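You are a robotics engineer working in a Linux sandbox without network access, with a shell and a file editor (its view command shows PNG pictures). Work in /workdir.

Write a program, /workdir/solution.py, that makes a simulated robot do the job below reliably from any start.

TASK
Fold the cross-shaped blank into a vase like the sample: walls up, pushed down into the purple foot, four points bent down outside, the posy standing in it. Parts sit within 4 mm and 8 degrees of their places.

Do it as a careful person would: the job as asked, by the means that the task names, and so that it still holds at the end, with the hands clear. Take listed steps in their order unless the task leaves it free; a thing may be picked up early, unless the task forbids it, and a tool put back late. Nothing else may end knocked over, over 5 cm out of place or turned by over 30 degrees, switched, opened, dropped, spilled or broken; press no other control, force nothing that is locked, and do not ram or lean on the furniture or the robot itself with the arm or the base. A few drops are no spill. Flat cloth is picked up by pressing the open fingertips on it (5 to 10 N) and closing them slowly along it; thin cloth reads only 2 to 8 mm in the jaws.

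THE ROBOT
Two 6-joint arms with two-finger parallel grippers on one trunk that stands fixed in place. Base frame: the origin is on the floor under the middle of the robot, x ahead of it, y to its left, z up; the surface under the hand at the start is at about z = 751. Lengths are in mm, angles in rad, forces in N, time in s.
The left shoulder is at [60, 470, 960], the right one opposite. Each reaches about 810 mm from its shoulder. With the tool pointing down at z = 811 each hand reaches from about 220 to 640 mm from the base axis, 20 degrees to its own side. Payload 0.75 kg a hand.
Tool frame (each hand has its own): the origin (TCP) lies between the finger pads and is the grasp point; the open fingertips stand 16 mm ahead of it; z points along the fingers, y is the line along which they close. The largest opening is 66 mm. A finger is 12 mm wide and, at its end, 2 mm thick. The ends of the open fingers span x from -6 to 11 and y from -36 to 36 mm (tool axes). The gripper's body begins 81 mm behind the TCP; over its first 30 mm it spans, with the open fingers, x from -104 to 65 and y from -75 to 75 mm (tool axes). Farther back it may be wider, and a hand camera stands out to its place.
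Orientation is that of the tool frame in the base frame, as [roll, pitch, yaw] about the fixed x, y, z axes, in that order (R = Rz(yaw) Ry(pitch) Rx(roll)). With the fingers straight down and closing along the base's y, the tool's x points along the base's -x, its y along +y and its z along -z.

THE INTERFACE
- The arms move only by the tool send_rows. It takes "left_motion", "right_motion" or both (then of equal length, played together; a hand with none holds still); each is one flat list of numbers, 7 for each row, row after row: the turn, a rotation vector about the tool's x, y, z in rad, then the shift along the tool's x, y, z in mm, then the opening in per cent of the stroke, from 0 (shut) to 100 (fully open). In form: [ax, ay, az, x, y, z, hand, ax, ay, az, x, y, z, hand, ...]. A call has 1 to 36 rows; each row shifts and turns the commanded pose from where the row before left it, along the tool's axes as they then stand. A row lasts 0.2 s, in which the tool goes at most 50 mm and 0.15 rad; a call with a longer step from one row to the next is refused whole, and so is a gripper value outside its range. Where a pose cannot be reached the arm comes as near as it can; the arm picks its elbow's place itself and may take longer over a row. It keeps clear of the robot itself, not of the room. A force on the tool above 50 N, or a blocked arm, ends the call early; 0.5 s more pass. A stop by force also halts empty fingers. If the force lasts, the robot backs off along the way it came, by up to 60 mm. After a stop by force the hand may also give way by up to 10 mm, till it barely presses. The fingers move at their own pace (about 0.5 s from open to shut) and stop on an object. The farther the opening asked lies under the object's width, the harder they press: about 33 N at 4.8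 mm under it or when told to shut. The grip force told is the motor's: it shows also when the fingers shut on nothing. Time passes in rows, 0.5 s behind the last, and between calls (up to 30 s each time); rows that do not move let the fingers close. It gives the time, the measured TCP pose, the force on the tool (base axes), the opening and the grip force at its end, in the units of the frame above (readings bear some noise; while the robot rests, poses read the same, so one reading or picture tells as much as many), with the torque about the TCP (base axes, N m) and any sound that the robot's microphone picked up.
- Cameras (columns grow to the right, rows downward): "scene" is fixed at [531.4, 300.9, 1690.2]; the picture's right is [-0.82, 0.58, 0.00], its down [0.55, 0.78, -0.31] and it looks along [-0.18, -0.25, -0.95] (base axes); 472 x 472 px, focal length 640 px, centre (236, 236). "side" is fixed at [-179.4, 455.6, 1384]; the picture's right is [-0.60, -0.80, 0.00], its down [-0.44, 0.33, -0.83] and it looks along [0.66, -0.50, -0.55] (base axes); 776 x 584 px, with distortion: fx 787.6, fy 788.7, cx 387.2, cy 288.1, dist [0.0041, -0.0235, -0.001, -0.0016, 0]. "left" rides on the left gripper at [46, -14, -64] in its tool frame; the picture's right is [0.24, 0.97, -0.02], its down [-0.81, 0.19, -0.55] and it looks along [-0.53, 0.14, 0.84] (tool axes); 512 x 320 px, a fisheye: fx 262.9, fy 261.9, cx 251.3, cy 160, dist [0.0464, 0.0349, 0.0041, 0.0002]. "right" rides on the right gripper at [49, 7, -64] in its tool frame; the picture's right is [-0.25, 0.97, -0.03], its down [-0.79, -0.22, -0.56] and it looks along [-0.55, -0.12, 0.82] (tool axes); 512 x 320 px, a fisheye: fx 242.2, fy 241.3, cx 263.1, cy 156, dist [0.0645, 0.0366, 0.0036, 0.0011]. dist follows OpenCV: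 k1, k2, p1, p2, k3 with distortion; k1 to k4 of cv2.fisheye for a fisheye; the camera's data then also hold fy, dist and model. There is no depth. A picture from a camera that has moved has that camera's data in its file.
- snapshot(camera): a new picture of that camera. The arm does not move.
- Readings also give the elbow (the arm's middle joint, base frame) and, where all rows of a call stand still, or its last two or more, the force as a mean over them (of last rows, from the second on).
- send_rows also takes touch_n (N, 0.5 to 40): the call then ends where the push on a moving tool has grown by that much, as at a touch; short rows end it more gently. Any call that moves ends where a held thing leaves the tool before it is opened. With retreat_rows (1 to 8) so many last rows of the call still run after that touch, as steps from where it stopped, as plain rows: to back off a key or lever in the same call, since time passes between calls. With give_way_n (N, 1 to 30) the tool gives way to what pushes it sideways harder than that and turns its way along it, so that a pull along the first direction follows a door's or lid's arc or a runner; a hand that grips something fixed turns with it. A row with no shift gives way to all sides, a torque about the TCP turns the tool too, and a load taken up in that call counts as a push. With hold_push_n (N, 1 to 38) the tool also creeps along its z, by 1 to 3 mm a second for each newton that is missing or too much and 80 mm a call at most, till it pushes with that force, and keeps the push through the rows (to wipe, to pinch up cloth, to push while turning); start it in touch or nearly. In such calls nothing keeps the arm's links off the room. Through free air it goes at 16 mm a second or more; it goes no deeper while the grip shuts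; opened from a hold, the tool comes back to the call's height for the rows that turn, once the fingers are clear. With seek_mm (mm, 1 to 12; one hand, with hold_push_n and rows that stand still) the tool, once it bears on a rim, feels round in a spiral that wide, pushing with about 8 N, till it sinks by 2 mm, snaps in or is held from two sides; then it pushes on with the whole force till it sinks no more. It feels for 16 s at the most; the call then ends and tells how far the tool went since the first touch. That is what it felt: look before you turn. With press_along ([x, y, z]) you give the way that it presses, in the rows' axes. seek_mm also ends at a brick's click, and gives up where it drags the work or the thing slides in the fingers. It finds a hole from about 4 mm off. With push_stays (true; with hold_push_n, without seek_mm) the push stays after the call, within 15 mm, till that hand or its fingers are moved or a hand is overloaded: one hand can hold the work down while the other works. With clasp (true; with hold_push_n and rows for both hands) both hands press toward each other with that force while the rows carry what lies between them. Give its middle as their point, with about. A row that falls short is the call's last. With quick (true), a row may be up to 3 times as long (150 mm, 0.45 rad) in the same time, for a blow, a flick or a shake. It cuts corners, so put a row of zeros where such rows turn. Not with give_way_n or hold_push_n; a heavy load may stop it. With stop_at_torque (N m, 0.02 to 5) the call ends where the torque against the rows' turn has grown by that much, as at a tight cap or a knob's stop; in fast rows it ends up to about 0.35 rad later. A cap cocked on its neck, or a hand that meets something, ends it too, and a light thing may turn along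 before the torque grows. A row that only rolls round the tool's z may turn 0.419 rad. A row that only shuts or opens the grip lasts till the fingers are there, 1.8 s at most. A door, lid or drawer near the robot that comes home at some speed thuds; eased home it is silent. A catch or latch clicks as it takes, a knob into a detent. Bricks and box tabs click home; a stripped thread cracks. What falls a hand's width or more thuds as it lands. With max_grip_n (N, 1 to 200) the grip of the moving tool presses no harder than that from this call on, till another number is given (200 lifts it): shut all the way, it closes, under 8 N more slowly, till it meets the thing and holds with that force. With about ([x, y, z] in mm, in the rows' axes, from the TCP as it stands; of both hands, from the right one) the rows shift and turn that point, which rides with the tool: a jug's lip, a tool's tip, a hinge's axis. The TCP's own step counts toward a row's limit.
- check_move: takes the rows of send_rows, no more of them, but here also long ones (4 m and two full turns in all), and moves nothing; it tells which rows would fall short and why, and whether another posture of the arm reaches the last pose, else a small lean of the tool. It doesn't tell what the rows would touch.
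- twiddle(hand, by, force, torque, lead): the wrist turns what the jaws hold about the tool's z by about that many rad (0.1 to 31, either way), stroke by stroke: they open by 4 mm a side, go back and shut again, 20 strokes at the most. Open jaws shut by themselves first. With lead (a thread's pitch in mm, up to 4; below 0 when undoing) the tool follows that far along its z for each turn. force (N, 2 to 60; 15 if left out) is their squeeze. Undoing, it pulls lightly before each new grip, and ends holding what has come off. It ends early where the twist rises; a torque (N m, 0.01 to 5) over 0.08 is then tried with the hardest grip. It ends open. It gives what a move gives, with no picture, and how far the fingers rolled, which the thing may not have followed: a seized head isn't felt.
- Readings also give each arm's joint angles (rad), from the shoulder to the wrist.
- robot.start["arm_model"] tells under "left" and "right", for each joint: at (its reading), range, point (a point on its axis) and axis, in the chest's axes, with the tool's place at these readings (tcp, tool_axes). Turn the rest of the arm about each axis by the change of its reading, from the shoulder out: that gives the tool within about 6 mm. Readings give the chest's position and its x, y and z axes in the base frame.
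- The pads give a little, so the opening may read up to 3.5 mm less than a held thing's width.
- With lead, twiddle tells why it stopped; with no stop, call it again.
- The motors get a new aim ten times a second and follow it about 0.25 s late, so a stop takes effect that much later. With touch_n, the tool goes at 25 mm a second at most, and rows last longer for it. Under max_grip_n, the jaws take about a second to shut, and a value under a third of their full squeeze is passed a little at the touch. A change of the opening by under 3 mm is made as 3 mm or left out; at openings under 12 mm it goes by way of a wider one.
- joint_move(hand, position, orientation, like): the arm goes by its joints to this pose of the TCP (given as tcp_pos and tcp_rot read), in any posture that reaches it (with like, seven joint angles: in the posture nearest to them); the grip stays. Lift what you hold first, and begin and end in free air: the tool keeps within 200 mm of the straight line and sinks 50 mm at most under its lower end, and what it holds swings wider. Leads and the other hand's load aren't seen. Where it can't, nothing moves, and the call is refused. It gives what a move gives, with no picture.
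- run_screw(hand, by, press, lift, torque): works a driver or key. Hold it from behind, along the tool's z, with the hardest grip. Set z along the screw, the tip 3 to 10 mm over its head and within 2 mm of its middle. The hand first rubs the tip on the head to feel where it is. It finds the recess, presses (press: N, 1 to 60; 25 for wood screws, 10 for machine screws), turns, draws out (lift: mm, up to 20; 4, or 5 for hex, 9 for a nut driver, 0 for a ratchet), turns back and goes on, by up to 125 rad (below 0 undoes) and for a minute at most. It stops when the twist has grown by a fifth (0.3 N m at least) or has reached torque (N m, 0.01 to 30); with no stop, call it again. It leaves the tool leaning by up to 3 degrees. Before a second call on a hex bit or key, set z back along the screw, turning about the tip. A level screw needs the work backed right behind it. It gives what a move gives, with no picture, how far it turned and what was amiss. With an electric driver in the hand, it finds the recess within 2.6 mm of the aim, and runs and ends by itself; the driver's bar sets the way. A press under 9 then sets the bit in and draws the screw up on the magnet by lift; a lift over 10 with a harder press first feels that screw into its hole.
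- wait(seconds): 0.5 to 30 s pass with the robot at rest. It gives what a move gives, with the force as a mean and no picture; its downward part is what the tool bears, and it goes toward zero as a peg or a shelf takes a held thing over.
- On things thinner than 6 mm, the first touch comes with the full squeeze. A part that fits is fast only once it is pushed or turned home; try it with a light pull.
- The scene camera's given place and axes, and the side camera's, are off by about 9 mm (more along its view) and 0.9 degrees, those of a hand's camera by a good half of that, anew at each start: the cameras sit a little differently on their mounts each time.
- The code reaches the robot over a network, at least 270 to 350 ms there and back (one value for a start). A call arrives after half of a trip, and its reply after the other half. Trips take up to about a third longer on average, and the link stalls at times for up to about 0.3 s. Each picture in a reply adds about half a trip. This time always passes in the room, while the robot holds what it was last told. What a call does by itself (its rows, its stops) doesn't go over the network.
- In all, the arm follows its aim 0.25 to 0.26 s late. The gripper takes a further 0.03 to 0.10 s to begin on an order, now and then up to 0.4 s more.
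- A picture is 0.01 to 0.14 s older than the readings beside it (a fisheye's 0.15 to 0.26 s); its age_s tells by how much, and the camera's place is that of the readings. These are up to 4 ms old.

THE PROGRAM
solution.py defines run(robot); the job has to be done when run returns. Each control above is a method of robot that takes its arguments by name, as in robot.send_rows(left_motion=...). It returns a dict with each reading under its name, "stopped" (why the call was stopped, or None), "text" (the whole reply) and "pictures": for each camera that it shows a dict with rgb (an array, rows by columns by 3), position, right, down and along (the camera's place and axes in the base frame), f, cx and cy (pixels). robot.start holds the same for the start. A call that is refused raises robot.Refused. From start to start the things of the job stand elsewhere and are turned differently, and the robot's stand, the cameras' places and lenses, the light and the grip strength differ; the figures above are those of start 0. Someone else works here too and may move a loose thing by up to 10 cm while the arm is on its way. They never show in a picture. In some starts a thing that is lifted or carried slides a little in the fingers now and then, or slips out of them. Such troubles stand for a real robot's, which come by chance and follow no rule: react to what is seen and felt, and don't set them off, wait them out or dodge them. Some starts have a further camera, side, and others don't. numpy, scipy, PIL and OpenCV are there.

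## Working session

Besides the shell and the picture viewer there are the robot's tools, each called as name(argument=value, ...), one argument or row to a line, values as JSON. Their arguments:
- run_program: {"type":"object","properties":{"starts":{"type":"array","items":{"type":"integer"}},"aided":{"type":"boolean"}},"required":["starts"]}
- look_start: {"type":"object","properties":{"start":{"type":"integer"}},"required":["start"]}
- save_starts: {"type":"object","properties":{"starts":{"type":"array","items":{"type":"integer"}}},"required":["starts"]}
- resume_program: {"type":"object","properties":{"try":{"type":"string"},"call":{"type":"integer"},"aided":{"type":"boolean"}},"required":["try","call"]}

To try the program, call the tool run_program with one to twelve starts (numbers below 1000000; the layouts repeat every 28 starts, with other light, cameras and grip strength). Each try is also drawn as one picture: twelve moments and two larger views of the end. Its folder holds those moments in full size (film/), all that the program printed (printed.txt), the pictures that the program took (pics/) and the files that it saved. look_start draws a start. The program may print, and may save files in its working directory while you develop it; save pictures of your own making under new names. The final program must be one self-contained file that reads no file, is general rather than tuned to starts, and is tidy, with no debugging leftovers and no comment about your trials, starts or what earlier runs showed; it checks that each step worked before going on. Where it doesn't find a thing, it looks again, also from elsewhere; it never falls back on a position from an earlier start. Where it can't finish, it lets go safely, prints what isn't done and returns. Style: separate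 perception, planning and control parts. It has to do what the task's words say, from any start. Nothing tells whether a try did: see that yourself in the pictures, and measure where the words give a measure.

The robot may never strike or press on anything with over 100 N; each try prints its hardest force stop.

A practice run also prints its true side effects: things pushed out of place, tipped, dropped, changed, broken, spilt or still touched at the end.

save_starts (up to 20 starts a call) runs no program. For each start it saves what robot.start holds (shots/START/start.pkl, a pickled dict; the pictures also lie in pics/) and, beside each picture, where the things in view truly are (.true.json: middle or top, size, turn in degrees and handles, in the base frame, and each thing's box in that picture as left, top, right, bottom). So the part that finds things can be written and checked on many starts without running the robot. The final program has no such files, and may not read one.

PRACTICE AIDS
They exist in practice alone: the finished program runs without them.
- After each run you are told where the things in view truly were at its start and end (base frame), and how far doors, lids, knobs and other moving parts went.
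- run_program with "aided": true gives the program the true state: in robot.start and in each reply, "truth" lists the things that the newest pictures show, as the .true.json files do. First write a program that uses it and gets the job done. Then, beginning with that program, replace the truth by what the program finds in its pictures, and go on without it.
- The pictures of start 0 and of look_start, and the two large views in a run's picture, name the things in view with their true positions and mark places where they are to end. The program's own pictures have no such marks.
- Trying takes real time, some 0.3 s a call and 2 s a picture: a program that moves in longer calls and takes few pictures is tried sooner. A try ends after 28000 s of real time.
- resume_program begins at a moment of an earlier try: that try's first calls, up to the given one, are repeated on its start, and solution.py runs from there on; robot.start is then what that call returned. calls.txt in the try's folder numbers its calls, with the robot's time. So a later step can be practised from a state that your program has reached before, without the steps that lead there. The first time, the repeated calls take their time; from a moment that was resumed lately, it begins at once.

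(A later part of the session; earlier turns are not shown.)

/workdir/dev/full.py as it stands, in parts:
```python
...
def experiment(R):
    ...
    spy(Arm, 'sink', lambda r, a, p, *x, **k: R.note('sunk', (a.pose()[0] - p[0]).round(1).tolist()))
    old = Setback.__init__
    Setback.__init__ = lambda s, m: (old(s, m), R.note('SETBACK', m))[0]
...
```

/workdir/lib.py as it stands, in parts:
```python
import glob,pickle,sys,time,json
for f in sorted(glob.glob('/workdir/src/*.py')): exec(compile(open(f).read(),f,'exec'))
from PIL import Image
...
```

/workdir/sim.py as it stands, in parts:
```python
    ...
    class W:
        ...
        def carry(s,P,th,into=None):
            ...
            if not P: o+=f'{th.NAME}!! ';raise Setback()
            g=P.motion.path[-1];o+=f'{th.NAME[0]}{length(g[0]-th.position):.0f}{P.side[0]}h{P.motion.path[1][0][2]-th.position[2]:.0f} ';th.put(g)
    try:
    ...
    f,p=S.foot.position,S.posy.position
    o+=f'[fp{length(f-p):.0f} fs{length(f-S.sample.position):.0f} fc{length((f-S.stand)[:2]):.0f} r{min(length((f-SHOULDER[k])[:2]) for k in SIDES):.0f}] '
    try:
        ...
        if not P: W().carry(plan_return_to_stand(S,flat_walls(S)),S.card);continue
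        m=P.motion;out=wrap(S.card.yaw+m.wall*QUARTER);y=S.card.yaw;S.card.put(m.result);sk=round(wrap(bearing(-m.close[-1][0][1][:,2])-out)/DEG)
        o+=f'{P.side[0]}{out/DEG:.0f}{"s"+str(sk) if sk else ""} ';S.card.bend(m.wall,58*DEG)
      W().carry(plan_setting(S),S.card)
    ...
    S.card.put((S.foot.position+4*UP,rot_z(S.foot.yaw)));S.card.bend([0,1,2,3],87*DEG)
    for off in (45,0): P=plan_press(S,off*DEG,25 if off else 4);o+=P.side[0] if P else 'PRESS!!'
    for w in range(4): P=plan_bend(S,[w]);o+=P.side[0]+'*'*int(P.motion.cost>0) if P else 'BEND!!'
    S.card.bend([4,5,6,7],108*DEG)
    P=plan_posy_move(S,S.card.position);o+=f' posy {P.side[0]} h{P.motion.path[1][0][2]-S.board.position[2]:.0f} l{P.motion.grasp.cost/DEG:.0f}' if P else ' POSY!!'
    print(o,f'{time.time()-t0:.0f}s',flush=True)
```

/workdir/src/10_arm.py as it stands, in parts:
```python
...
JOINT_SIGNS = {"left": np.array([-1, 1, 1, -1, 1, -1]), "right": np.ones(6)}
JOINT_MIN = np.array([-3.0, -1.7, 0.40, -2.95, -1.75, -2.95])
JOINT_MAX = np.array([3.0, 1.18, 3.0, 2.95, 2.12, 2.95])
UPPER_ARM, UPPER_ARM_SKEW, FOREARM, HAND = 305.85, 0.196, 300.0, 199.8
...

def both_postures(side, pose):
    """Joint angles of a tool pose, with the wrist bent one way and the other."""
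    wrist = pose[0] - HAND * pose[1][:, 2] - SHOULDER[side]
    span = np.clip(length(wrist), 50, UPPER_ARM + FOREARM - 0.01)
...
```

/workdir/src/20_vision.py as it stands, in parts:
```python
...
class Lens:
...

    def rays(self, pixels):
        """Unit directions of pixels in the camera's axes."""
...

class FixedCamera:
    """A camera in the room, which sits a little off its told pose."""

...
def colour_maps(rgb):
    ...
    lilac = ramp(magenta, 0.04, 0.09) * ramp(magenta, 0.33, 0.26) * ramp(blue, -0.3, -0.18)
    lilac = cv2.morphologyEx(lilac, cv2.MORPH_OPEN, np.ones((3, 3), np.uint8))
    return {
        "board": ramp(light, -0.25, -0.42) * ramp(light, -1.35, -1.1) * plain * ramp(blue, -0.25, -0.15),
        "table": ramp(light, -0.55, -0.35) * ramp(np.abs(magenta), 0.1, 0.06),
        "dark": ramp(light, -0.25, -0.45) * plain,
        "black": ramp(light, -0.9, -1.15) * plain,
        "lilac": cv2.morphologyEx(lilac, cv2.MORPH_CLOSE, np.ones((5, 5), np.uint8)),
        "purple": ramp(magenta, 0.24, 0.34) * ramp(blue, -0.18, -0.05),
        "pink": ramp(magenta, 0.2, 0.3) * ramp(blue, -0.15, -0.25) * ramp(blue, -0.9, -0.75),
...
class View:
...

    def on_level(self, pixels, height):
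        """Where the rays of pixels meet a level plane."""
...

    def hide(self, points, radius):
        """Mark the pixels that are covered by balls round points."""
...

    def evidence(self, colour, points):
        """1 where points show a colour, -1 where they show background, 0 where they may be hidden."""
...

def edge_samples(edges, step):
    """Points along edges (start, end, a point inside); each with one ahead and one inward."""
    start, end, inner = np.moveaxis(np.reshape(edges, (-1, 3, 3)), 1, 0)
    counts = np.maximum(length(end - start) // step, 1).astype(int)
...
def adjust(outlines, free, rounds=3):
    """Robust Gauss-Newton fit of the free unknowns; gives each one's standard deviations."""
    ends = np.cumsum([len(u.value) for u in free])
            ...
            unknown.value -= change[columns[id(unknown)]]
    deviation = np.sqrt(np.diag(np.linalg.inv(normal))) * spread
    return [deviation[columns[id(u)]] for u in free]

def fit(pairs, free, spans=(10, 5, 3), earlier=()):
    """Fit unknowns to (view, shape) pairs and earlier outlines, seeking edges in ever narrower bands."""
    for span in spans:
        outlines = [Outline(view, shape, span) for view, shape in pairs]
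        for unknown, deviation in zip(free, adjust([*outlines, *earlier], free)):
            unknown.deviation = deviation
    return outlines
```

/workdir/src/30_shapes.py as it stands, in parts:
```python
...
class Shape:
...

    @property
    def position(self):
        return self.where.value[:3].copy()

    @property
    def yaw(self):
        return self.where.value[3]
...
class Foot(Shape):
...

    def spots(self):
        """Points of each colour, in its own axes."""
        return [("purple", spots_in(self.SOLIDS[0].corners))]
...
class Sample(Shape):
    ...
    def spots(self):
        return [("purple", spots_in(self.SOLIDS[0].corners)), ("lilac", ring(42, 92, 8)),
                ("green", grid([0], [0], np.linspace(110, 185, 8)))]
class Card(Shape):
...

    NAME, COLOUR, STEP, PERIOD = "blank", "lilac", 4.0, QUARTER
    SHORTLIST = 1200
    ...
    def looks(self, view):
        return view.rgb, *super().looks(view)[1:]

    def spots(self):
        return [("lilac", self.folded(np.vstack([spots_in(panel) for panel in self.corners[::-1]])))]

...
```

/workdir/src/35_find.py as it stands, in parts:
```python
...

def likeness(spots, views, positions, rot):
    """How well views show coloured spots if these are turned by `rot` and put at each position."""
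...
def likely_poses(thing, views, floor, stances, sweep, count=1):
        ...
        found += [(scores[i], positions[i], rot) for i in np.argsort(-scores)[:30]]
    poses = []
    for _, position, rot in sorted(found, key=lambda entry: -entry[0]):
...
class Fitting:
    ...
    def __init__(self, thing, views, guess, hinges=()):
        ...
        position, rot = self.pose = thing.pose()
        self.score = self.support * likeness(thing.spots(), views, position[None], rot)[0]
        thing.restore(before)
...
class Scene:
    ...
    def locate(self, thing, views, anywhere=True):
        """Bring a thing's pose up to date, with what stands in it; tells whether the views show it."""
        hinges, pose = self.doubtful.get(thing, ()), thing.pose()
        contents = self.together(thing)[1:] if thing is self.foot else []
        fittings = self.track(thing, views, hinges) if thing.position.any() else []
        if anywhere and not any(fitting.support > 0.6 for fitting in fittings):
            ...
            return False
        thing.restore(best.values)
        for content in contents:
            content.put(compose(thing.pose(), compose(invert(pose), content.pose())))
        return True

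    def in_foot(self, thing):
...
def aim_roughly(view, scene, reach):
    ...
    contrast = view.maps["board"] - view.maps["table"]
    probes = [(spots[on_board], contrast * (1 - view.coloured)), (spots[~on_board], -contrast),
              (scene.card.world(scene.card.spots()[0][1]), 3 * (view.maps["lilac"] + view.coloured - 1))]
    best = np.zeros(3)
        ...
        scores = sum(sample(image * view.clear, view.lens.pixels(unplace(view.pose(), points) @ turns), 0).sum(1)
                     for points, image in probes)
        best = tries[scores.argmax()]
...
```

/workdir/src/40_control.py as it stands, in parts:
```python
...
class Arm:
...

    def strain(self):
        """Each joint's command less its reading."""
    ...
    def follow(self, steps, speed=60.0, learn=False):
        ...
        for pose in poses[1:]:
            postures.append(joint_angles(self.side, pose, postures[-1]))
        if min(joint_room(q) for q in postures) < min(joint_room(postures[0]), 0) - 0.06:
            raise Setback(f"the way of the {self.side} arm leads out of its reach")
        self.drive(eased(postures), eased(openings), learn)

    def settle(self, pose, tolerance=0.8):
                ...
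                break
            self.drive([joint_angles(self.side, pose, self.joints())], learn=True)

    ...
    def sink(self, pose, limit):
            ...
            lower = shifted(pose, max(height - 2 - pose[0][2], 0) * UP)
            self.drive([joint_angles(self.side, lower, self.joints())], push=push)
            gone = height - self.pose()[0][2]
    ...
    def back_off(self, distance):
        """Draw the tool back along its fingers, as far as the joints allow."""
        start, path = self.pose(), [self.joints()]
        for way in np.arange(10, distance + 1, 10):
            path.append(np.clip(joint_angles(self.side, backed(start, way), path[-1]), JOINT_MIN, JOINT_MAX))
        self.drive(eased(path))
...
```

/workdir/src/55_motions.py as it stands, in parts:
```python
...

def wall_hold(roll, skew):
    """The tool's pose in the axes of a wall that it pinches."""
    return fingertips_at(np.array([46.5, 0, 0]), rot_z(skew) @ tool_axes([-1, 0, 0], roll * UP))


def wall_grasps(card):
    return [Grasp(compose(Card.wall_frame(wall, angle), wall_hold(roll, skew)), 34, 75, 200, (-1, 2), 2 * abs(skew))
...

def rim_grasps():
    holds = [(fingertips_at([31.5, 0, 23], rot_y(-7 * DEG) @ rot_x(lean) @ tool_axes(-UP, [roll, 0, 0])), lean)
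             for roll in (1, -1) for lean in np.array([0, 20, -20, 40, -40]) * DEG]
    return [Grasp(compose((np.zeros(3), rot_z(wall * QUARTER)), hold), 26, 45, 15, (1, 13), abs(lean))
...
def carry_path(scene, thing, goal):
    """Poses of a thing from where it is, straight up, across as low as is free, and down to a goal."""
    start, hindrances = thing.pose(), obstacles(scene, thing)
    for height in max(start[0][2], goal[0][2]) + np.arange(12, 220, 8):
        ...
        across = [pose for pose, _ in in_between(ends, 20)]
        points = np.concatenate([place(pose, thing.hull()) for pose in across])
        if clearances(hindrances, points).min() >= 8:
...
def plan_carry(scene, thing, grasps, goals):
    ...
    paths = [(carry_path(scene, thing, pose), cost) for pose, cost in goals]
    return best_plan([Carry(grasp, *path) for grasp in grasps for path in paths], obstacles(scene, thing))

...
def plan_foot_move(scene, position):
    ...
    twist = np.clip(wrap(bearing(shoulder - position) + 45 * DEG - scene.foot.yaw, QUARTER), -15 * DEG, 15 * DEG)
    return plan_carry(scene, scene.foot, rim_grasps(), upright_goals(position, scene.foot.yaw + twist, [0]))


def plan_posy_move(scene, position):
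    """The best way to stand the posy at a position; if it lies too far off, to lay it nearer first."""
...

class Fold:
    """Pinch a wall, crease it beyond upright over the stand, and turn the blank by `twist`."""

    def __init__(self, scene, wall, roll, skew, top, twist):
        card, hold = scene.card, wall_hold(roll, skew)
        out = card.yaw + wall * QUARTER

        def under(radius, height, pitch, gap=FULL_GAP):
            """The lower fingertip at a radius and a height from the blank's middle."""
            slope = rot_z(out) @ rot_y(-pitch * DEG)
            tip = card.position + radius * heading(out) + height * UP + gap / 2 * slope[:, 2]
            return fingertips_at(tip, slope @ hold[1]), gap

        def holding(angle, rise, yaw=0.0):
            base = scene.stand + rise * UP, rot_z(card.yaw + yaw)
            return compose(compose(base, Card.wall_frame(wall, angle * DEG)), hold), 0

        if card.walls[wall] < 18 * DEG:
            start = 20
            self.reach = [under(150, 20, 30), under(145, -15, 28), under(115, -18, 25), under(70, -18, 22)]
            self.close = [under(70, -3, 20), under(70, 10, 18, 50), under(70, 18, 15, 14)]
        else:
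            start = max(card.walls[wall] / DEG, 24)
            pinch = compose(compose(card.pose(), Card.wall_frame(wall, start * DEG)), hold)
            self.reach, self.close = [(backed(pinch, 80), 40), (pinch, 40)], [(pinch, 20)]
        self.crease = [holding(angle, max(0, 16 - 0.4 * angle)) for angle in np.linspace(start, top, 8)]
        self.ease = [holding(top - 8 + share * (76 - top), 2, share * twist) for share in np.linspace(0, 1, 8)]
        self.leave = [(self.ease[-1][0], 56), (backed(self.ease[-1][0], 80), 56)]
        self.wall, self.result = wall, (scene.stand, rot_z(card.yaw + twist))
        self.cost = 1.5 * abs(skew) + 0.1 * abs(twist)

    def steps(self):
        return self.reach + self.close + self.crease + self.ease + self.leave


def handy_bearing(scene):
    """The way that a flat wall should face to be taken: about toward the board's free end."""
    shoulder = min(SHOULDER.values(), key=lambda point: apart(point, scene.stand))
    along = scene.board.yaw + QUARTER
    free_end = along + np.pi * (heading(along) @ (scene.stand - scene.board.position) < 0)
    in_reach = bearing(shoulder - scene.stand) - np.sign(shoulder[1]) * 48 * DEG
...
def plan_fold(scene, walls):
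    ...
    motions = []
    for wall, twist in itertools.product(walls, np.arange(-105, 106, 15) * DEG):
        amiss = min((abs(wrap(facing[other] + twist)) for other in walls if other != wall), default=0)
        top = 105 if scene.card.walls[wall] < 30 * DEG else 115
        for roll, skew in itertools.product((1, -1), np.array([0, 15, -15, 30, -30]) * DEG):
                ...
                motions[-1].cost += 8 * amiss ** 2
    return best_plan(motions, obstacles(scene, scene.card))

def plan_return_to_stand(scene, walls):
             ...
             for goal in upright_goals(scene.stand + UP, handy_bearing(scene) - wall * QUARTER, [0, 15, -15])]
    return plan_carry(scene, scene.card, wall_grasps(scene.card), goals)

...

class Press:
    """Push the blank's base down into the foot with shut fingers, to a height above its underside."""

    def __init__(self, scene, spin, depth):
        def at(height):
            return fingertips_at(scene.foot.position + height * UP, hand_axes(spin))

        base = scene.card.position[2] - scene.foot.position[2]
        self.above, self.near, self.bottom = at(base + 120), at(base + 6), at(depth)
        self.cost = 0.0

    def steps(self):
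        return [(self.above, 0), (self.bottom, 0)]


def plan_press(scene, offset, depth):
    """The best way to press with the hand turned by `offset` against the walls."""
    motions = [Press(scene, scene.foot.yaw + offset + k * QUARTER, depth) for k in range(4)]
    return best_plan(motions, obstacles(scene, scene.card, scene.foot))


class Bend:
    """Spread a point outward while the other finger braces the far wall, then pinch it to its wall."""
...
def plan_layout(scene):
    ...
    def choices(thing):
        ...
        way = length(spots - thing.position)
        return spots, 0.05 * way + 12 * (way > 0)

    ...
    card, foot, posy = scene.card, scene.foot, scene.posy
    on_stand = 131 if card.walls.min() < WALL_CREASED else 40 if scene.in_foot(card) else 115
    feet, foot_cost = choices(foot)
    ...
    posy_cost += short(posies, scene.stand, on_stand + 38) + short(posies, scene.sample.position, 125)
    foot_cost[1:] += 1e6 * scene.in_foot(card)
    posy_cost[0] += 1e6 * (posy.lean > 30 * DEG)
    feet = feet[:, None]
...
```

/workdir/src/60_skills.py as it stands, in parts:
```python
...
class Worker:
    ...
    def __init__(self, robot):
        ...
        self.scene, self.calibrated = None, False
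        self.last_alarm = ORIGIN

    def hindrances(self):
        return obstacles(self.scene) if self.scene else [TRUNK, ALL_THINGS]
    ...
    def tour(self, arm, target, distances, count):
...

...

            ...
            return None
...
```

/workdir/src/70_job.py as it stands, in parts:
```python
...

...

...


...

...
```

```bash
cd /workdir && cp -r src src_v1 && cat > ed.py <<'EOF'
import re
def sub(f,a,b,n=1):
    import glob
    f=glob.glob(f'/workdir/src/{f}*')[0];s=open(f).read()
    assert s.count(a)>=1 and (n!=1 or s.count(a)==1),(f,a[:60],s.count(a));open(f,'w').write(s.replace(a,b))
def between(f,a,b,new):
    import glob
    f=glob.glob(f'/workdir/src/{f}*')[0];s=open(f).read();i=s.index(a);j=s.index(b,i+1) if b else len(s);open(f,'w').write(s[:i]+new+s[j:])
EOF
cat > /tmp/e.py <<'EOF'
import sys;sys.path.insert(0,'/workdir')
from ed import *
sub('10','JOINT_MIN = np.array([-3.0, -1.7, 0.40, -2.95, -1.75, -2.95])\nJOINT_MAX = np.array([3.0, 1.18, 3.0, 2.95, 2.12, 2.95])','JOINT_MIN = np.array([-1.35, -0.5, 0.62, -2.9, -1.72, -2.9])\nJOINT_MAX = np.array([1.35, 1.14, 2.95, 2.9, 2.1, 2.9])')
sub('10','def both_postures(','''def within_reach(side, pose):
    """A tool pose, drawn so far toward the shoulder that the elbow stays bent."""
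    wrist = backed(pose, HAND)[0] - SHOULDER[side]
    return shifted(pose, -unit(wrist) * max(length(wrist) - (UPPER_ARM + FOREARM - 6), 0))


def both_postures(''')
sub('10','wrist = pose[0] - HAND * pose[1][:, 2] - SHOULDER[side]','wrist = backed(pose, HAND)[0] - SHOULDER[side]')
# glare
sub('20','''    lilac = cv2.morphologyEx(lilac, cv2.MORPH_OPEN, np.ones((3, 3), np.uint8))
''','''    lilac = cv2.morphologyEx(lilac, cv2.MORPH_OPEN, np.ones((3, 3), np.uint8))
    lilac = cv2.morphologyEx(lilac, cv2.MORPH_CLOSE, np.ones((5, 5), np.uint8))
    glare = ramp(rgb.max(2), 240, 252) * ramp(rgb.min(2), 170, 200)
''')
sub('20','''        "lilac": cv2.morphologyEx(lilac, cv2.MORPH_CLOSE, np.ones((5, 5), np.uint8)),
''','''        "lilac": lilac,
        "card": np.maximum(lilac, 0.7 * glare),
''')
between('20','    def on_level(','    def hide(','')
between('20','    def evidence(','\n\ndef edge_samples','''    def evidence(self, colour):
        """A map with 1 where a colour shows, -1 where background does, 0 where it may be hidden."""
        own = self.maps[colour]
        return (own - (1 - own) * (1 - self.coloured)) * self.clear
''')
between('20','    def rays(','\nclass FixedCamera','')
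sub('20','''"""Robust Gauss-Newton fit of the free unknowns; gives each one's standard deviations."""''','''"""Robust Gauss-Newton fit of the free unknowns."""''')
between('20','    deviation = np.sqrt(','\n\ndef fit(','')
sub('20','''        for unknown, deviation in zip(free, adjust([*outlines, *earlier], free)):
            unknown.deviation = deviation
''','''        adjust([*outlines, *earlier], free)
''')
sub('30','"blank", "lilac", 4.0','"blank", "card", 4.0')
sub('30','''        return view.rgb, *super().looks(view)[1:]''','''        _, inside, _, unhidden = super().looks(view)
        return view.rgb, inside, (1 - view.maps["lilac"]) * view.clear, unhidden''')
sub('30','[("lilac", self.folded','[("card", self.folded')
sub('30','("lilac", ring(42','("card", ring(42')
between('35','def likeness(','    poses = []','''def probes(thing, views):
    """For each view and each of a thing's colours: the view, its evidence, and the points of that colour."""
    return [(view, view.evidence(colour), points) for colour, points in thing.spots() for view in views]


def likeness(probed, positions, rot):
    """How well the views show a thing's colours if it is turned by `rot` and put at each position."""
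    return np.mean([sample(evidence, view.project(positions[:, None] + points @ rot.T), 0).mean(1)
                    for view, evidence, points in probed], axis=0)


def likely_poses(thing, views, floor, stances, sweep, count=1):
    """The best few distinct poses of a thing on one of the `floor` points, turned within `sweep`."""
    whole, found = probes(thing, views), []
    core = [(view, evidence, points[:1]) for view, evidence, points in whole[:len(views)]]
    for (stance, height), yaw in itertools.product(stances, np.arange(-sweep / 2, sweep / 2, 7.5 * DEG)):
        rot, positions = rot_z(yaw) @ stance, floor + height * UP
        positions = positions[np.argsort(-likeness(core, positions, rot))[:thing.SHORTLIST]]
        scores = likeness(whole, positions, rot)
        found += [(scores[i], positions[i], rot) for i in np.argsort(-scores)[:30]]
''')
sub('35','likeness(thing.spots(), views, position[None], rot)[0]','likeness(probes(thing, views), position[None], rot)[0]')
sub('35','''    probes = [(spots[on_board], contrast * (1 - view.coloured)), (spots[~on_board], -contrast),
              (scene.card.world(scene.card.spots()[0][1]), 3 * (view.maps["lilac"] + view.coloured - 1))]''','''    signs = [(spots[on_board], contrast * (1 - view.coloured)), (spots[~on_board], -contrast),
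             (scene.card.world(scene.card.spots()[0][1]), 3 * view.evidence("card"))]''')
sub('35','for points, image in probes)','for points, image in signs)')
# control
sub('40','''    def strain(self):''','''    def posture(self, pose, near=None):
        """The joint angles that bring the tool to a pose, or as near as it reaches."""
        return joint_angles(self.side, within_reach(self.side, pose), self.joints() if near is None else near)

    def strain(self):''')
sub('40','''            postures.append(joint_angles(self.side, pose, postures[-1]))
        if min(joint_room(q) for q in postures) < min(joint_room(postures[0]), 0) - 0.06:
            raise Setback(f"the way of the {self.side} arm leads out of its reach")
''','''            postures.append(self.posture(pose, postures[-1]))
            if joint_room(postures[-1]) < -0.16 or pose_distance(tool_pose(self.side, postures[-1]), pose) > 10:
                raise Setback(f"the way of the {self.side} arm leads out of its reach")
''')
sub('40','self.drive([joint_angles(self.side, pose, self.joints())], learn=True)','self.drive([self.posture(pose)], learn=True)')
sub('40','self.drive([joint_angles(self.side, lower, self.joints())], push=push)','self.drive([self.posture(lower)], push=push)')
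sub('40','''            path.append(np.clip(joint_angles(self.side, backed(start, way), path[-1]), JOINT_MIN, JOINT_MAX))''','''            path.append(self.posture(backed(start, way), path[-1]))''')
sub('40','"""Draw the tool back along its fingers, as far as the joints allow."""','"""Draw the tool back along its fingers, as well as the reach allows."""')
# motions
sub('55','''def wall_hold(roll, skew):
    """The tool's pose in the axes of a wall that it pinches."""
    return fingertips_at(np.array([46.5, 0, 0]), rot_z(skew) @ tool_axes([-1, 0, 0], roll * UP))
''','''def wall_hold(roll, skew, up=46.5, aside=0.0):
    """The tool's pose in the axes of a wall that it pinches."""
    return fingertips_at(np.array([up, aside, 0]), rot_z(skew) @ tool_axes([-1, 0, 0], roll * UP))
''')
between('55','def wall_grasps(','\n\ndef rim_grasps','''def wall_grasps(card, owner):
    """Grasps of the blank's raised walls, in the axes of the thing that is carried by them."""
    base = compose(invert(owner.pose()), card.pose())
    walls = [compose(base, frame) for frame, raised, bent in zip(card.frames(), card.walls, card.points)
             if raised > 25 * DEG and bent < 40 * DEG]
    return [Grasp(compose(wall, wall_hold(roll, skew, 46.5 + 12 * abs(skew))), 44, 75, 200, (-1, 2), 2 * abs(skew))
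            for wall in walls for roll in (1, -1) for skew in np.array([0, 20, -20, 45, -45]) * DEG]
''')
sub('55','start, hindrances = thing.pose(), obstacles(scene, thing)','start, hindrances = thing.pose(), obstacles(scene, *scene.load(thing))')
sub('55','''    return best_plan([Carry(grasp, *path) for grasp in grasps for path in paths], obstacles(scene, thing))''','''    motions = [Carry(grasp, *path) for grasp in grasps for path in paths]
    return best_plan(motions, obstacles(scene, *scene.load(thing)))''')
sub('55','''    start, hindrances = thing.pose(), obstacles(scene, *scene.load(thing))
''','''    start, hindrances = thing.pose(), obstacles(scene, *scene.load(thing))
    hull = unplace(start, np.concatenate([part.world(part.hull()) for part in scene.load(thing)]))
''')
sub('55','place(pose, thing.hull()) for pose in across','place(pose, hull) for pose in across')
sub('55','''    return plan_carry(scene, scene.foot, rim_grasps(), upright_goals(''','''    grasps = wall_grasps(scene.card, scene.foot) if scene.in_foot(scene.card) else rim_grasps()
    return plan_carry(scene, scene.foot, grasps, upright_goals(''')
sub('55','wall_grasps(scene.card), goals','wall_grasps(scene.card, scene.card), goals',2)
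between('55','class Fold:','def handy_bearing','''class Fold:
    """Pinch a wall, crease it beyond upright on the stand, and turn the blank.

    It is turned by `midway` when the wall is at its `top` angle, and by `twist` in the end.
    """

    def __init__(self, scene, wall, roll, skew, top, midway, twist):
        self.start, self.angle, self.stand = scene.card.pose(), scene.card.walls[wall], scene.stand
        self.wall, self.roll, self.top, self.hold = wall, roll, top, wall_hold(roll, skew)
        self.yaws = scene.card.yaw + np.array([0, midway, twist])
        self.result = self.stand, rot_z(self.yaws[2])
        self.cost = 1.5 * abs(skew) + 0.1 * abs(twist) + 0.8 * abs(midway)

    def reach(self):
        """Steps to where the shutting fingers take the wall; a flat one is reached under."""
        def under(radius, height, pitch):
            """The lower fingertip at a radius and a height from the blank's middle."""
            slope = rot_z(out) @ rot_y(-pitch * DEG)
            tip = self.start[0] + radius * heading(out) + height * UP + FULL_GAP / 2 * slope[:, 2]
            return fingertips_at(tip, slope @ self.hold[1]), FULL_GAP

        out = self.yaws[0] + self.wall * QUARTER
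        if self.angle < 18 * DEG:
            return [under(150, 20, 30), under(145, -15, 28), under(115, -19, 25), under(76, -19, 22), under(74, -6, 15)]
        pinch = compose(compose(self.start, Card.wall_frame(self.wall, max(self.angle, 24 * DEG))), self.hold)
        return [(backed(pinch, 80), 40), (pinch, 40)]

    def refit(self, tool, card):
        """Take the hold on the wall as it is measured; gives how much of the wall is in the fingers."""
        seen = compose(invert(compose(card.pose(), card.frames()[self.wall])), tool)
        up, aside, _ = place(seen, FINGERTIP)
        self.hold = wall_hold(self.roll, bearing(-seen[1][:, 2]), up, aside)
        return Card.WALL - up

    def holding(self, angle, inset, rise, yaw):
        """The step that holds the wall at an angle, with its hinge inside the stand's edge and above it."""
        base = self.stand + rise * UP - inset * heading(yaw + self.wall * QUARTER), rot_z(yaw)
        return compose(compose(base, Card.wall_frame(self.wall, angle * DEG)), self.hold), 0

    def crease(self):
        first = max(self.angle / DEG, 20)
        return [self.holding(first + share * (self.top - first), 10 * ramp(share, 0, 0.3),
                             2 + 12 * ramp(share, 0.7, 0), np.interp(share, (0.3, 1), self.yaws[:2]))
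                for share in np.linspace(0, 1, 8)]

    def ease(self):
        return [self.holding(self.top + (72 - self.top) * ramp(share, 0, 0.7), 10 * ramp(share, 1, 0.5),
                             2 + 5 * ramp(share, 0, 0.5), np.interp(share, (0.2, 1), self.yaws[1:]))
                for share in np.linspace(0.1, 1, 10)]

    def leave(self):
        pose, _ = self.ease()[-1]
        return [(pose, 56), (backed(pose, 80), 56)]

    def steps(self):
        return self.reach() + self.crease() + self.ease() + self.leave()


''')
between('55','        top = 105 if scene','    return best_plan(motions, obstacles(scene, scene.card))','''        top = 108 if scene.card.walls[wall] < 30 * DEG else 118
        if abs(facing[wall]) < 100 * DEG and amiss < 50 * DEG:
            for roll, skew, midway in itertools.product((1, -1), (0, 15, -15, 30, -30), (0, 40, -40)):
                motions.append(Fold(scene, wall, roll, skew * DEG, top, midway * DEG, twist))
                motions[-1].cost += 8 * amiss ** 2
''')
sub('55','np.arange(-105, 106, 15) * DEG','np.arange(-135, 136, 15) * DEG')
between('55','class Press:','class Bend:','''class Press:
    """Push the blank's base down to its seat in the foot with shut fingers."""

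    def __init__(self, scene, spin):
        def at(height):
            return fingertips_at(scene.foot.position + height * UP, hand_axes(spin))

        base = scene.height_in_foot(scene.card)
        self.above, self.near, self.bottom = at(base + 120), at(base + 6), at(Foot.SEAT + 1)
        self.cost = 0.0

    def steps(self):
        return [(self.above, 0), (self.bottom, 0)]


def plan_press(scene):
    motions = [Press(scene, scene.foot.yaw + k * QUARTER) for k in range(4)]
    return best_plan(motions, obstacles(scene, scene.card, scene.foot))


''')
sub('55','    foot_cost[1:] += 1e6 * scene.in_foot(card)\n','    foot_cost[1:] += 1e6 * (scene.in_foot(card) and scene.height_in_foot(card) > 15)\n')
sub('35','''        hinges, pose = self.doubtful.get(thing, ()), thing.pose()
        contents = self.together(thing)[1:] if thing is self.foot else []
''','''        hinges = self.doubtful.get(thing, ())
''')
sub('35','''        thing.restore(best.values)
        for content in contents:
            content.put(compose(thing.pose(), compose(invert(pose), content.pose())))
        return True
''','''        self.move(thing, best.pose)
        thing.restore(best.values)
        return True

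    def load(self, thing):
        """A thing with all that is carried along with it."""
        return self.together(thing) if thing is self.foot else [thing]

    def move(self, thing, pose):
        """Take a pose as the best guess for a thing; its load goes along."""
        change = compose(pose, invert(thing.pose()))
        for part in self.load(thing):
            part.put(compose(change, part.pose()))

    def height_in_foot(self, thing):
        return thing.position[2] - self.foot.position[2]
''')
sub('60','thing.put(carry.path[-1 if down else 0])','self.scene.move(thing, carry.path[-1 if down else 0])')
sub('60','''        thing.put(compose(arm.pose(), invert(carry.grasp.pose)))
        views = [arm.look(), *self.rig.overviews()]
        if not scene.locate(thing, views, anywhere=False) and not scene.unmoved(thing, views):
            return None
        self.note_changes(views, thing)
''','''        if not self.see_held(arm, thing, carry.grasp.pose):
            return None
''')
sub('60','''    def aim(self''','''    def see_held(self, arm, thing, hold):
        """Measure a thing that should be in the hand with the tool at `hold`; tells whether it is there."""
        scene, views = self.scene, [arm.look(), *self.rig.overviews()]
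        scene.move(thing, compose(arm.pose(), invert(hold)))
        held = scene.locate(thing, views, anywhere=False) or scene.unmoved(thing, views)
        self.note_changes(views, *scene.load(thing))
        return held

    def aim(self''')
sub('60','''        self.last_alarm = ORIGIN
''','''        self.last_alarm = ORIGIN
        self.chance = np.random.default_rng(0)
''')
sub('60','''        """Views of a point from several very different postures."""
''','''        """Views of about a point from several very different postures, other ones each time."""
        target = target + self.chance.uniform(-15, 15, 3)
''')
between('70','def height_in_foot(','def has_room','')
sub('70','height_in_foot(scene, scene.card)','scene.height_in_foot(scene.card)')
sub('70','height_in_foot(scene, posy)','scene.height_in_foot(posy)')
sub('70','''    if scene.in_foot(scene.posy):
        return True
''','''    if scene.in_foot(scene.posy):
        return True
    if is_seated(scene) and all(plan_bend(scene, [wall]) for wall in upright_points(scene)):
        return True
''')
between('70','def is_seated(','\n\ndef is_planted','''def is_seated(scene):
    card = scene.card
    slack = 5 if card.points.max() > POINT_BENT else 3
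    return is_set(scene) and scene.height_in_foot(card) < Foot.SEAT + slack and card.lean < 5 * DEG
''')
between('70','    scene.doubt(card, [fold.wall])','\n\ndef set_in_foot','''    arm.follow(fold.reach()[1:], 50, learn=True)
    arm.grip(0, 200)
    held = worker.see_held(arm, card, compose(card.frames()[fold.wall], fold.hold))
    scene.doubt(card, [fold.wall])
    if not held or fold.refit(arm.pose(), card) < 10:
        raise Setback("the wall is not well in the fingers")
    arm.follow(fold.crease(), 80)
    card.bend(fold.wall, 60 * DEG)
    worker.rig.call("wait", seconds=8)
    arm.follow(fold.ease(), 100, learn=True)
    card.put(fold.result)
    arm.grip(fold.leave()[0][1])
    arm.follow(fold.leave()[1:])
''')
between('70','def push_down(','\n\ndef bend_point','''def push_down(worker):
    """Press the base into the foot, whose rim brings the walls upright."""
    scene, card = worker.scene, worker.scene.card
    arm, press = worker.approach(plan_press(scene), card)
    scene.doubt(card, range(8))
    arm.move(press.near)
    arm.sink(press.bottom, 15)
    card.put((scene.foot.position + Foot.SEAT * UP, rot_z(card.yaw)))
    card.bend(range(4), 88 * DEG)
    arm.follow([(press.above, 0)])
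''')
sub('60','''        self.scene.doubt(thing)
        return arm, plan.motion''','''        self.scene.doubt(thing)
        return arm, plan.motion''')
EOF
python /tmp/e.py && python - <<'EOF'
import re
s=open('/workdir/sim.py').read()
s=s.replace("m.close[-1][0][1]","m.reach()[-1][0][1]").replace('''{"s"+str(sk) if sk else ""} ''','''{"s"+str(sk) if sk else ""}{"m" if m.yaws[1]!=m.yaws[0] else ""} ''')
s=s.replace("for off in (45,0): P=plan_press(S,off*DEG,25 if off else 4);o+=P.side[0] if P else 'PRESS!!'","""P=plan_press(S);o+=P.side[0]+' ' if P else 'PRESS!!'
    try:
        for _ in range(3):
            if has_room(S): break
            make_room(W())
    except Setback: o+='ROOM!! '""").replace(";th.put(g)",";S.move(th,g)")
s=s.replace("h{P.motion.path[1][0][2]-th.position[2]:.0f} "," ").replace("[fp{length(f-p):.0f} fs{length(f-S.sample.position):.0f} fc{length((f-S.stand)[:2]):.0f} r{min(length((f-SHOULDER[k])[:2]) for k in SIDES):.0f}] ","| ").replace(" posy {P.side[0]} h{P.motion.path[1][0][2]-S.board.position[2]:.0f} l"," p{P.side[0]}")
open('/workdir/sim.py','w').write(s)
EOF
bash par.sh sim.py
```

```text
0: p130r f36r | l99s-16 l84 l84 l84 b211l r rrrr pr15 6s
1: p68r f141r | l94 l94 l94 l94 b189l r rrrr pr0 7s
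2: p152r f105r p142r | l157s16m l82s16 l97m l97m b343l r r*BEND!!r*BEND!! pr60 9s
3: p68r f28r | l79 l79 l79 l79 b185l r rrrr pr0 7s
4: p45r f34r | l93 l78 l78 l78 b194l r rrrr pr15 7s
5: p25r f79r | l84 l84 l84 l84 b212l r rrrr pr0 8s
6: p56r | l95 l80 l80 l80 b183l r rrrr pr0 7s
7: p20r | l68s16 l83s16 l83s16 l83 b223l r rrrr pr0 6s
8: p44r f155r | l98 l83 l83 l83 b197l r rrlr pr15 7s
9: p86r f111r | l100 l85 l85 l85 b193l r rrrr pr0 6s
10: p64r | l107s-16m l77m l77m l77s16 b191l r rrr*r pr0 7s
11: | blank!! r rrrr pr45 6s
12: f59r | l104 l89 l89 l89 b224l r rrrr pr0 6s
13: p40r f39r | l75s16 l90 l90 l90 b228l r rrrr pr0 6s
14: p62r f37r | l97 l82 l82 l82 b216l r rrrr pr15 10s
15: p61r f37r | blank!! r rrrr pr15 6s
16: p165r f26r | l81m l81m l81m l81m b184l r rrrr pr0 8s
45: f48r | l105s-16 l90 l75s16 l75s16 b229l r rrrr pr15 8s
18: p23r f60r | l104s-16 l89 l74s16 l74s16 b195l r rrrr pr15 8s
19: p80r f123l | l87 l102 l102 l102 b185l r rrrr pr0 7s
20: f58l | l111s-16 l96 l96 l96 b185l l llll pl15 6s
21: f158r p83l | l107s-16 l92 l77s16 l77s16 b269r r rrrr pr45 8s
22: f68r | l78s16 l93 l93 l93 b252l r rrrr pr15 7s
23: p61r f111r | l84s16 l99 l99 l99 b184l r rrrr pr0 7s
24: p43r | l111s-16 l81s16 l81s16 l81s16 b176l r rrrr pr0 10s
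25: p49r f91r | l113s-16 l83s16 l83s16 l83s16 b184l r rrrr pr0 7s
26: p46r f90r | l96 l96 l96 l96 b191l r rrrr pr0 7s
27: f39r p68l p60r p0r p0r | l66s16 l81 l96s-16 b1l l86 b266l r rrrr* pl30 22s
```

```bash
cd /workdir && cat >> lib.py <<'EOF'
def why(motions,H,top=6,name=lambda m:''):
    import collections;R=[]
    for m in motions:
        for side in SIDES:
            poses,gaps=zip(*in_between(m.steps(),35))
            for first in both_postures(side,poses[0]):
                path=[first]
                for p in poses: path.append(joint_angles(side,p,path[-1]))
                Q=np.array(path[1:]);room=np.minimum(Q-JOINT_MIN,JOINT_MAX-Q);room[:,4]=np.minimum(room[:,4],Q[:,4]*np.sign(first[4])-.2)
                i,j=np.unravel_index(room.argmin(),room.shape);R.append([room.min(),side,m,Q,gaps,f'j{j+1}={Q[i,j]/DEG:.0f}@{i}/{len(Q)}'])
    R.sort(key=lambda r:-r[0]);print(sum(r[0]>0 for r in R),'reachable')
    for r in R[:top]:
        c=Space(r[1],H).clearances(list(r[3]),r[4]);print(f'{r[0]:.2f}',r[1],r[5],f'obs{c.argmin()}={c.min():.0f}',name(r[2]))
EOF
cat > t.py <<'EOF'
from sim import *
for s in (11,15):
    S=true_scene(s);print(S.card.yaw/DEG,handy_bearing(S)/DEG);w=int(np.argmin(abs(wrap(S.card.yaw+np.arange(4)*QUARTER-handy_bearing(S)))))
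    M=[Fold(S,w,r,k*DEG,108,0,t*DEG) for r in (1,-1) for k in (0,15,30) for t in (-75,105)]
    why(M,obstacles(S,S.card),5,lambda m:(m.roll,round(bearing(-m.hold[1][:,2])/DEG),np.diff(m.yaws)/DEG))
EOF
python t.py
```

```text
68.0 86.44657721844978
3 reachable
0.20 left j3=47@40/41 obs2=-1 (-1, 15, array([  0., -75.]))
0.16 left j6=-157@39/44 obs2=2 (-1, 0, array([  0., 105.]))
0.08 left j6=-162@39/44 obs2=-1 (-1, 15, array([  0., 105.]))
-0.04 left j5=9@15/41 obs2=-5 (-1, 30, array([  0., -75.]))
-0.04 left j5=9@15/44 obs2=-5 (-1, 30, array([  0., 105.]))
-84.0 86.11117091195828
2 reachable
0.10 left j5=17@13/41 obs2=-1 (-1, 15, array([  0., -75.]))
0.00 left j3=36@40/41 obs2=2 (-1, 0, array([  0., -75.]))
-0.17 left j6=-176@39/44 obs2=-1 (-1, 15, array([  0., 105.]))
-0.19 left j6=-177@40/44 obs2=2 (-1, 0, array([  0., 105.]))
-0.41 right j3=12@0/41 obs0=-7 (1, 15, array([  0., -75.]))
```

```bash
cd /workdir && cat > /tmp/e.py <<'EOF'
import sys;sys.path.insert(0,'/workdir')
from ed import *
sub('55','''        self.wall, self.roll, self.top, self.hold = wall, roll, top, wall_hold(roll, skew)
''','''        self.wall, self.roll, self.skew, self.top = wall, roll, skew, top
        self.hold = wall_hold(roll, skew)
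''')
sub('55','slope = rot_z(out) @ rot_y(-pitch * DEG)','slope = rot_z(out + self.skew) @ rot_y(-pitch * DEG)')
sub('55','slope @ self.hold[1]), FULL_GAP','slope @ wall_hold(self.roll, 0)[1]), FULL_GAP')
sub('55','under(115, -19, 25), under(76, -19, 22), under(74, -6, 15)]','under(115, -18, 26), under(78, -18, 23), under(76, -6, 15)]')
EOF
python /tmp/e.py; python sim.py 11 15 16 20 10; cat > t.py <<'EOF'
from sim import *
S=true_scene(27);print(S.posy.position,S.posy.pose()[1][:,2],S.posy.yaw/DEG,S.stand,S.foot.position,S.board.position)
for k in range(4):
    f,p=plan_layout(S);print(f,p)
    if k==0: S.foot.put((f,S.foot.pose()[1]))
    leans=(-75,-60,-45,45,60,75);G=leaf_grasps(leans)+leaf_grasps(leans,QUARTER)
    paths=[carry_path(S,S.posy,g) for g,c in upright_goals(p,S.posy.yaw,range(-120,121,30))]
    why([Carry(g,x) for g in G for x in paths],obstacles(S,S.posy),3,lambda m:m.grasp.cost)
    P=plan_posy_move(S,p);S.posy.put(P.motion.path[-1]);print(P.side,S.posy.position,S.posy.pose()[1][:,2])
    if S.posy.lean<.1 or k==2: break
EOF
python t.py
```

```text
11: | l68s15 l83s15 l83s15 l83 b195l r rrrr pr45 8s
15: p61r f37r | l96 l81 l81 l81 b194l r rrrr pr15 8s
16: p165r f26r | l81m l81m l81m l81m b184l r rrrr pr0 9s
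20: f58l | l111 l96 l96 l96 b185l l llll pl15 7s
10: p64r | l107s-30m l77m l77m l77s15 b191l r rrr*r pr0 7s
[496.41 -47.17 776.55] [ 0.95 -0.29  0.09] 135.4570625199123 [381.  153.  791.5] [320. -67. 761.] [374.   5. 761.]
[ 300.48 -101.    761.  ] [437.06  -8.55 761.  ]
0 reachable
-0.27 right j2=81@2/23 obs7=-52 1.7802358370342162
-0.27 right j2=81@2/23 obs7=-52 1.7802358370342162
-0.27 right j2=81@2/25 obs7=1 1.7802358370342162
left [436.41 -17.17 785.1 ] [ 0.22 -0.97  0.09]
[ 300.48 -101.    761.  ] [437.06  -8.55 761.  ]
26 reachable
0.49 right j5=-39@3/29 obs7=-58 1.7802358370342162
0.42 right j2=41@29/32 obs7=-59 1.5184364492350666
0.42 right j2=41@19/32 obs7=-58 1.2566370614359172
right [376.41 -17.17 785.1 ] [ 0.47 -0.88  0.09]
[ 300.48 -101.    761.  ] [437.06  -8.55 761.  ]
34 reachable
0.52 right j2=35@2/29 obs7=-58 1.5184364492350666
0.51 right j2=36@2/29 obs7=-59 1.5184364492350666
0.48 right j2=38@26/29 obs7=-59 1.7802358370342162
right [376.41 -17.17 785.1 ] [ 0.47 -0.88  0.09]
```

```bash
cd /workdir && cat > /tmp/e.py <<'EOF'
import sys;sys.path.insert(0,'/workdir')
from ed import *
between('55','def plan_posy_move(','class Fold:','''def plan_standing(scene, position):
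    """The best way to take the posy by its leaf and stand it at a position."""
    posy, steep = scene.posy, (-75, -60, -45, 45, 60, 75)
    grasps = leaf_grasps(steep) + leaf_grasps(steep, QUARTER) if posy.lies else leaf_grasps(range(-60, 61, 15))
    return plan_carry(scene, posy, grasps, upright_goals(position, posy.yaw, range(-120, 121, 30)))


def plan_posy_move(scene, position):
    """The best way to stand the posy at a position; if it lies awkwardly, to lay it down better first."""
    posy, start, plan = scene.posy, scene.posy.pose(), plan_standing(scene, position)
    if plan or not posy.lies:
        return plan
    for bed in free_beds(scene)[:60:2]:
        posy.put(bed)
        handy = plan_standing(scene, position)
        posy.put(start)
        if plan := handy and plan_carry(scene, posy, stump_grasps(posy), [(bed, 0)]):
            break
    return plan


def free_beds(scene):
    """Free poses for the lying posy; first those with its leaf near a shoulder and with room above it."""
    posy, beds = scene.posy, []
    others = [Obstacle(part) for thing in (scene.foot, scene.card, scene.sample) for part in bulk(thing)]
    for spot in scene.floor(posy.position + grid(range(-150, 151, 30), range(-150, 151, 30), [0])):
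        for twist in np.arange(-120, 121, 15) * DEG:
            pose = spot + (Posy.RADIUS + 1) * UP, rot_z(twist) @ posy.pose()[1]
            points, hand = place(pose, posy.hull()), place(pose, [210 * UP]) + 100 * UP
            room = min(clearances(others, points).min(), apart(points, scene.stand).min() - 35)
            if room > 20 and scene.board.margin(spot) > 30 and scene.board.margin(points).min() > -20:
                reach = min(apart(hand[0], point) for point in SHOULDER.values())
                beds.append((max(reach, 520) - 2 * min(clearances(others, hand).min(), 100) + 5 * abs(twist), pose))
    return [pose for _, pose in sorted(beds, key=lambda bed: bed[0])]


''')
sub('30','''    def spots(self):
        leaf =''','''    @property
    def lies(self):
        return self.lean > 30 * DEG

    def spots(self):
        leaf =''')
sub('55','1e6 * (posy.lean > 30 * DEG)','1e6 * posy.lies')
sub('55','return spots, 0.05 * way + 12 * (way > 0)','return spots, (0.05 * way + 12 * (way > 0)) / (5 if seated else 1)')
sub('55','''    on_stand = 131''','''    seated = scene.in_foot(card) and scene.height_in_foot(card) < 15
    on_stand = 131''')
sub('55','(scene.in_foot(card) and scene.height_in_foot(card) > 15)','(scene.in_foot(card) and not seated)')
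EOF
python /tmp/e.py; (python sim.py 2 & python sim.py 27; wait); cat > caltest.py <<'EOF'
from lib import *
# replay the calibration of logged runs
for run in sys.argv[1:]:
    d,p=load(run);st=d[0][2];cams={s:HandCamera(s,compose(invert(read_pose(st,s)),told_pose(st['pictures'][s]))) for s in SIDES}|{s:FixedCamera(s) for s in ('scene','side')};V=[];last=st
    for n,k,r in d[:44]:
        if 'left_joint angles' in r: last=r
        if n=='snapshot' and len(V)<17:
            s=k['camera']
            if s in SIDES: v=View(cams[s],r['pictures'][s],np.delete(last[s+'_joint angles'],2)*JOINT_SIGNS[s],last[s+'_finger_gap']);FINGERS.mask(v)
            elif len(V)>3: break
            else: v=View(cams[s],r['pictures'][s])
            V.append(v)
    S=Scene.begun_from(V[0]);C=Calibration(S);o=[]
    for v in V[1:]: C.add([v]);o.append(f'{v.camera.name[0]}{C.last*100:.0f}')
    print(run,*o,flush=True)
EOF
export OMP_NUM_THREADS=1; (python caltest.py 023_start11 023_start4 023_start3 023_start5 023_start6 & python caltest.py 023_start8 023_start9 023_start10 023_start12 023_start13 023_start16; wait)
```

```text
2: p152r f105r p142r | l67s30 l112s15m b1l l112s15m l127s30m b343l r ROOM!! r*BEND!!r*BEND!! pr60 10s
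27: f39r ROOM!! | l66s15 l81 l96 l96 b266l r rrrr* pr30 17s
023_start11 s97 s95 s96 l97 l97 l84 r89 r74 r61 r64 r61 r81 r96
023_start8 s95 s97 s95 l97 l94 l92 r95 r96 r97 r93 r91 r93 r92 l87 l81
023_start4 s86 s99 s85 l93 l87 l92 r90 r73 r90 r89 r86 r70 r91 l52 l89 l82
023_start9 s97 s96 s97 l95 l96 l93 r94 r96 r79 r90 r86 r89 r96 l90 l84 l93
023_start3 s96 s99 s94 l94 l96 l94 r88 r82 r94 r95 r92 r97 r85 l87 l89 l95
023_start10 s89 s96 s88 l92 l91 l95 r95 r80 r80 r91 r68 r85 r95 l94 l92 l92
023_start5 s95 s98 s96 l91 l96 l96 r97 r75 r89 r75 r96 r89 r93 l86 l88 l87
023_start12 s93 s97 s93 l92 l94 l89 r96 r85 r96 r89 r93 r96 r95 l89 l92
023_start6 s92 s96 s93 l98 l93 l89 r96 r72 r95 r90 r66 r95 r89 l84 l94
023_start13 s87 s97 s91 l98 l97 l95 r97 r98 r92 r93 r89 r92 r91 l89 l87 l97
023_start16 s85 s92 s86 l97 l86 l82 r95 r74 r72 r95 r80 r83 r72 l91 l88 l86
```

```bash
cd /workdir && cat > /tmp/e.py <<'EOF'
import sys;sys.path.insert(0,'/workdir')
from ed import *
sub('70','''    tried = []
    for _ in range(16):
''','''    tried, setbacks_in_a_row = [], 0
    while setbacks_in_a_row < 5:
''')
sub('70','''                stage.action(worker)
                worker.refresh()
''','''                setbacks_in_a_row = 0
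                stage.action(worker)
                worker.refresh()
''')
sub('70','''            print(f"Setback: {setback}.")
''','''            print(f"Setback: {setback}.")
            setbacks_in_a_row += 1
''')
s=open('/workdir/dev/full.py').read()
s=s.replace("    old = Setback.__init__","    spy(Fold, 'refit', lambda r, f, *a: R.note('refit', place(f.hold, FINGERTIP)[:2].round().tolist(), round((bearing(-f.hold[1][:, 2]) - f.skew) / DEG)))\n    old = Setback.__init__")
open('/workdir/dev/full.py','w').write(s)
EOF
python /tmp/e.py; python build.py dev/full.py
```

```text
(no output)
```

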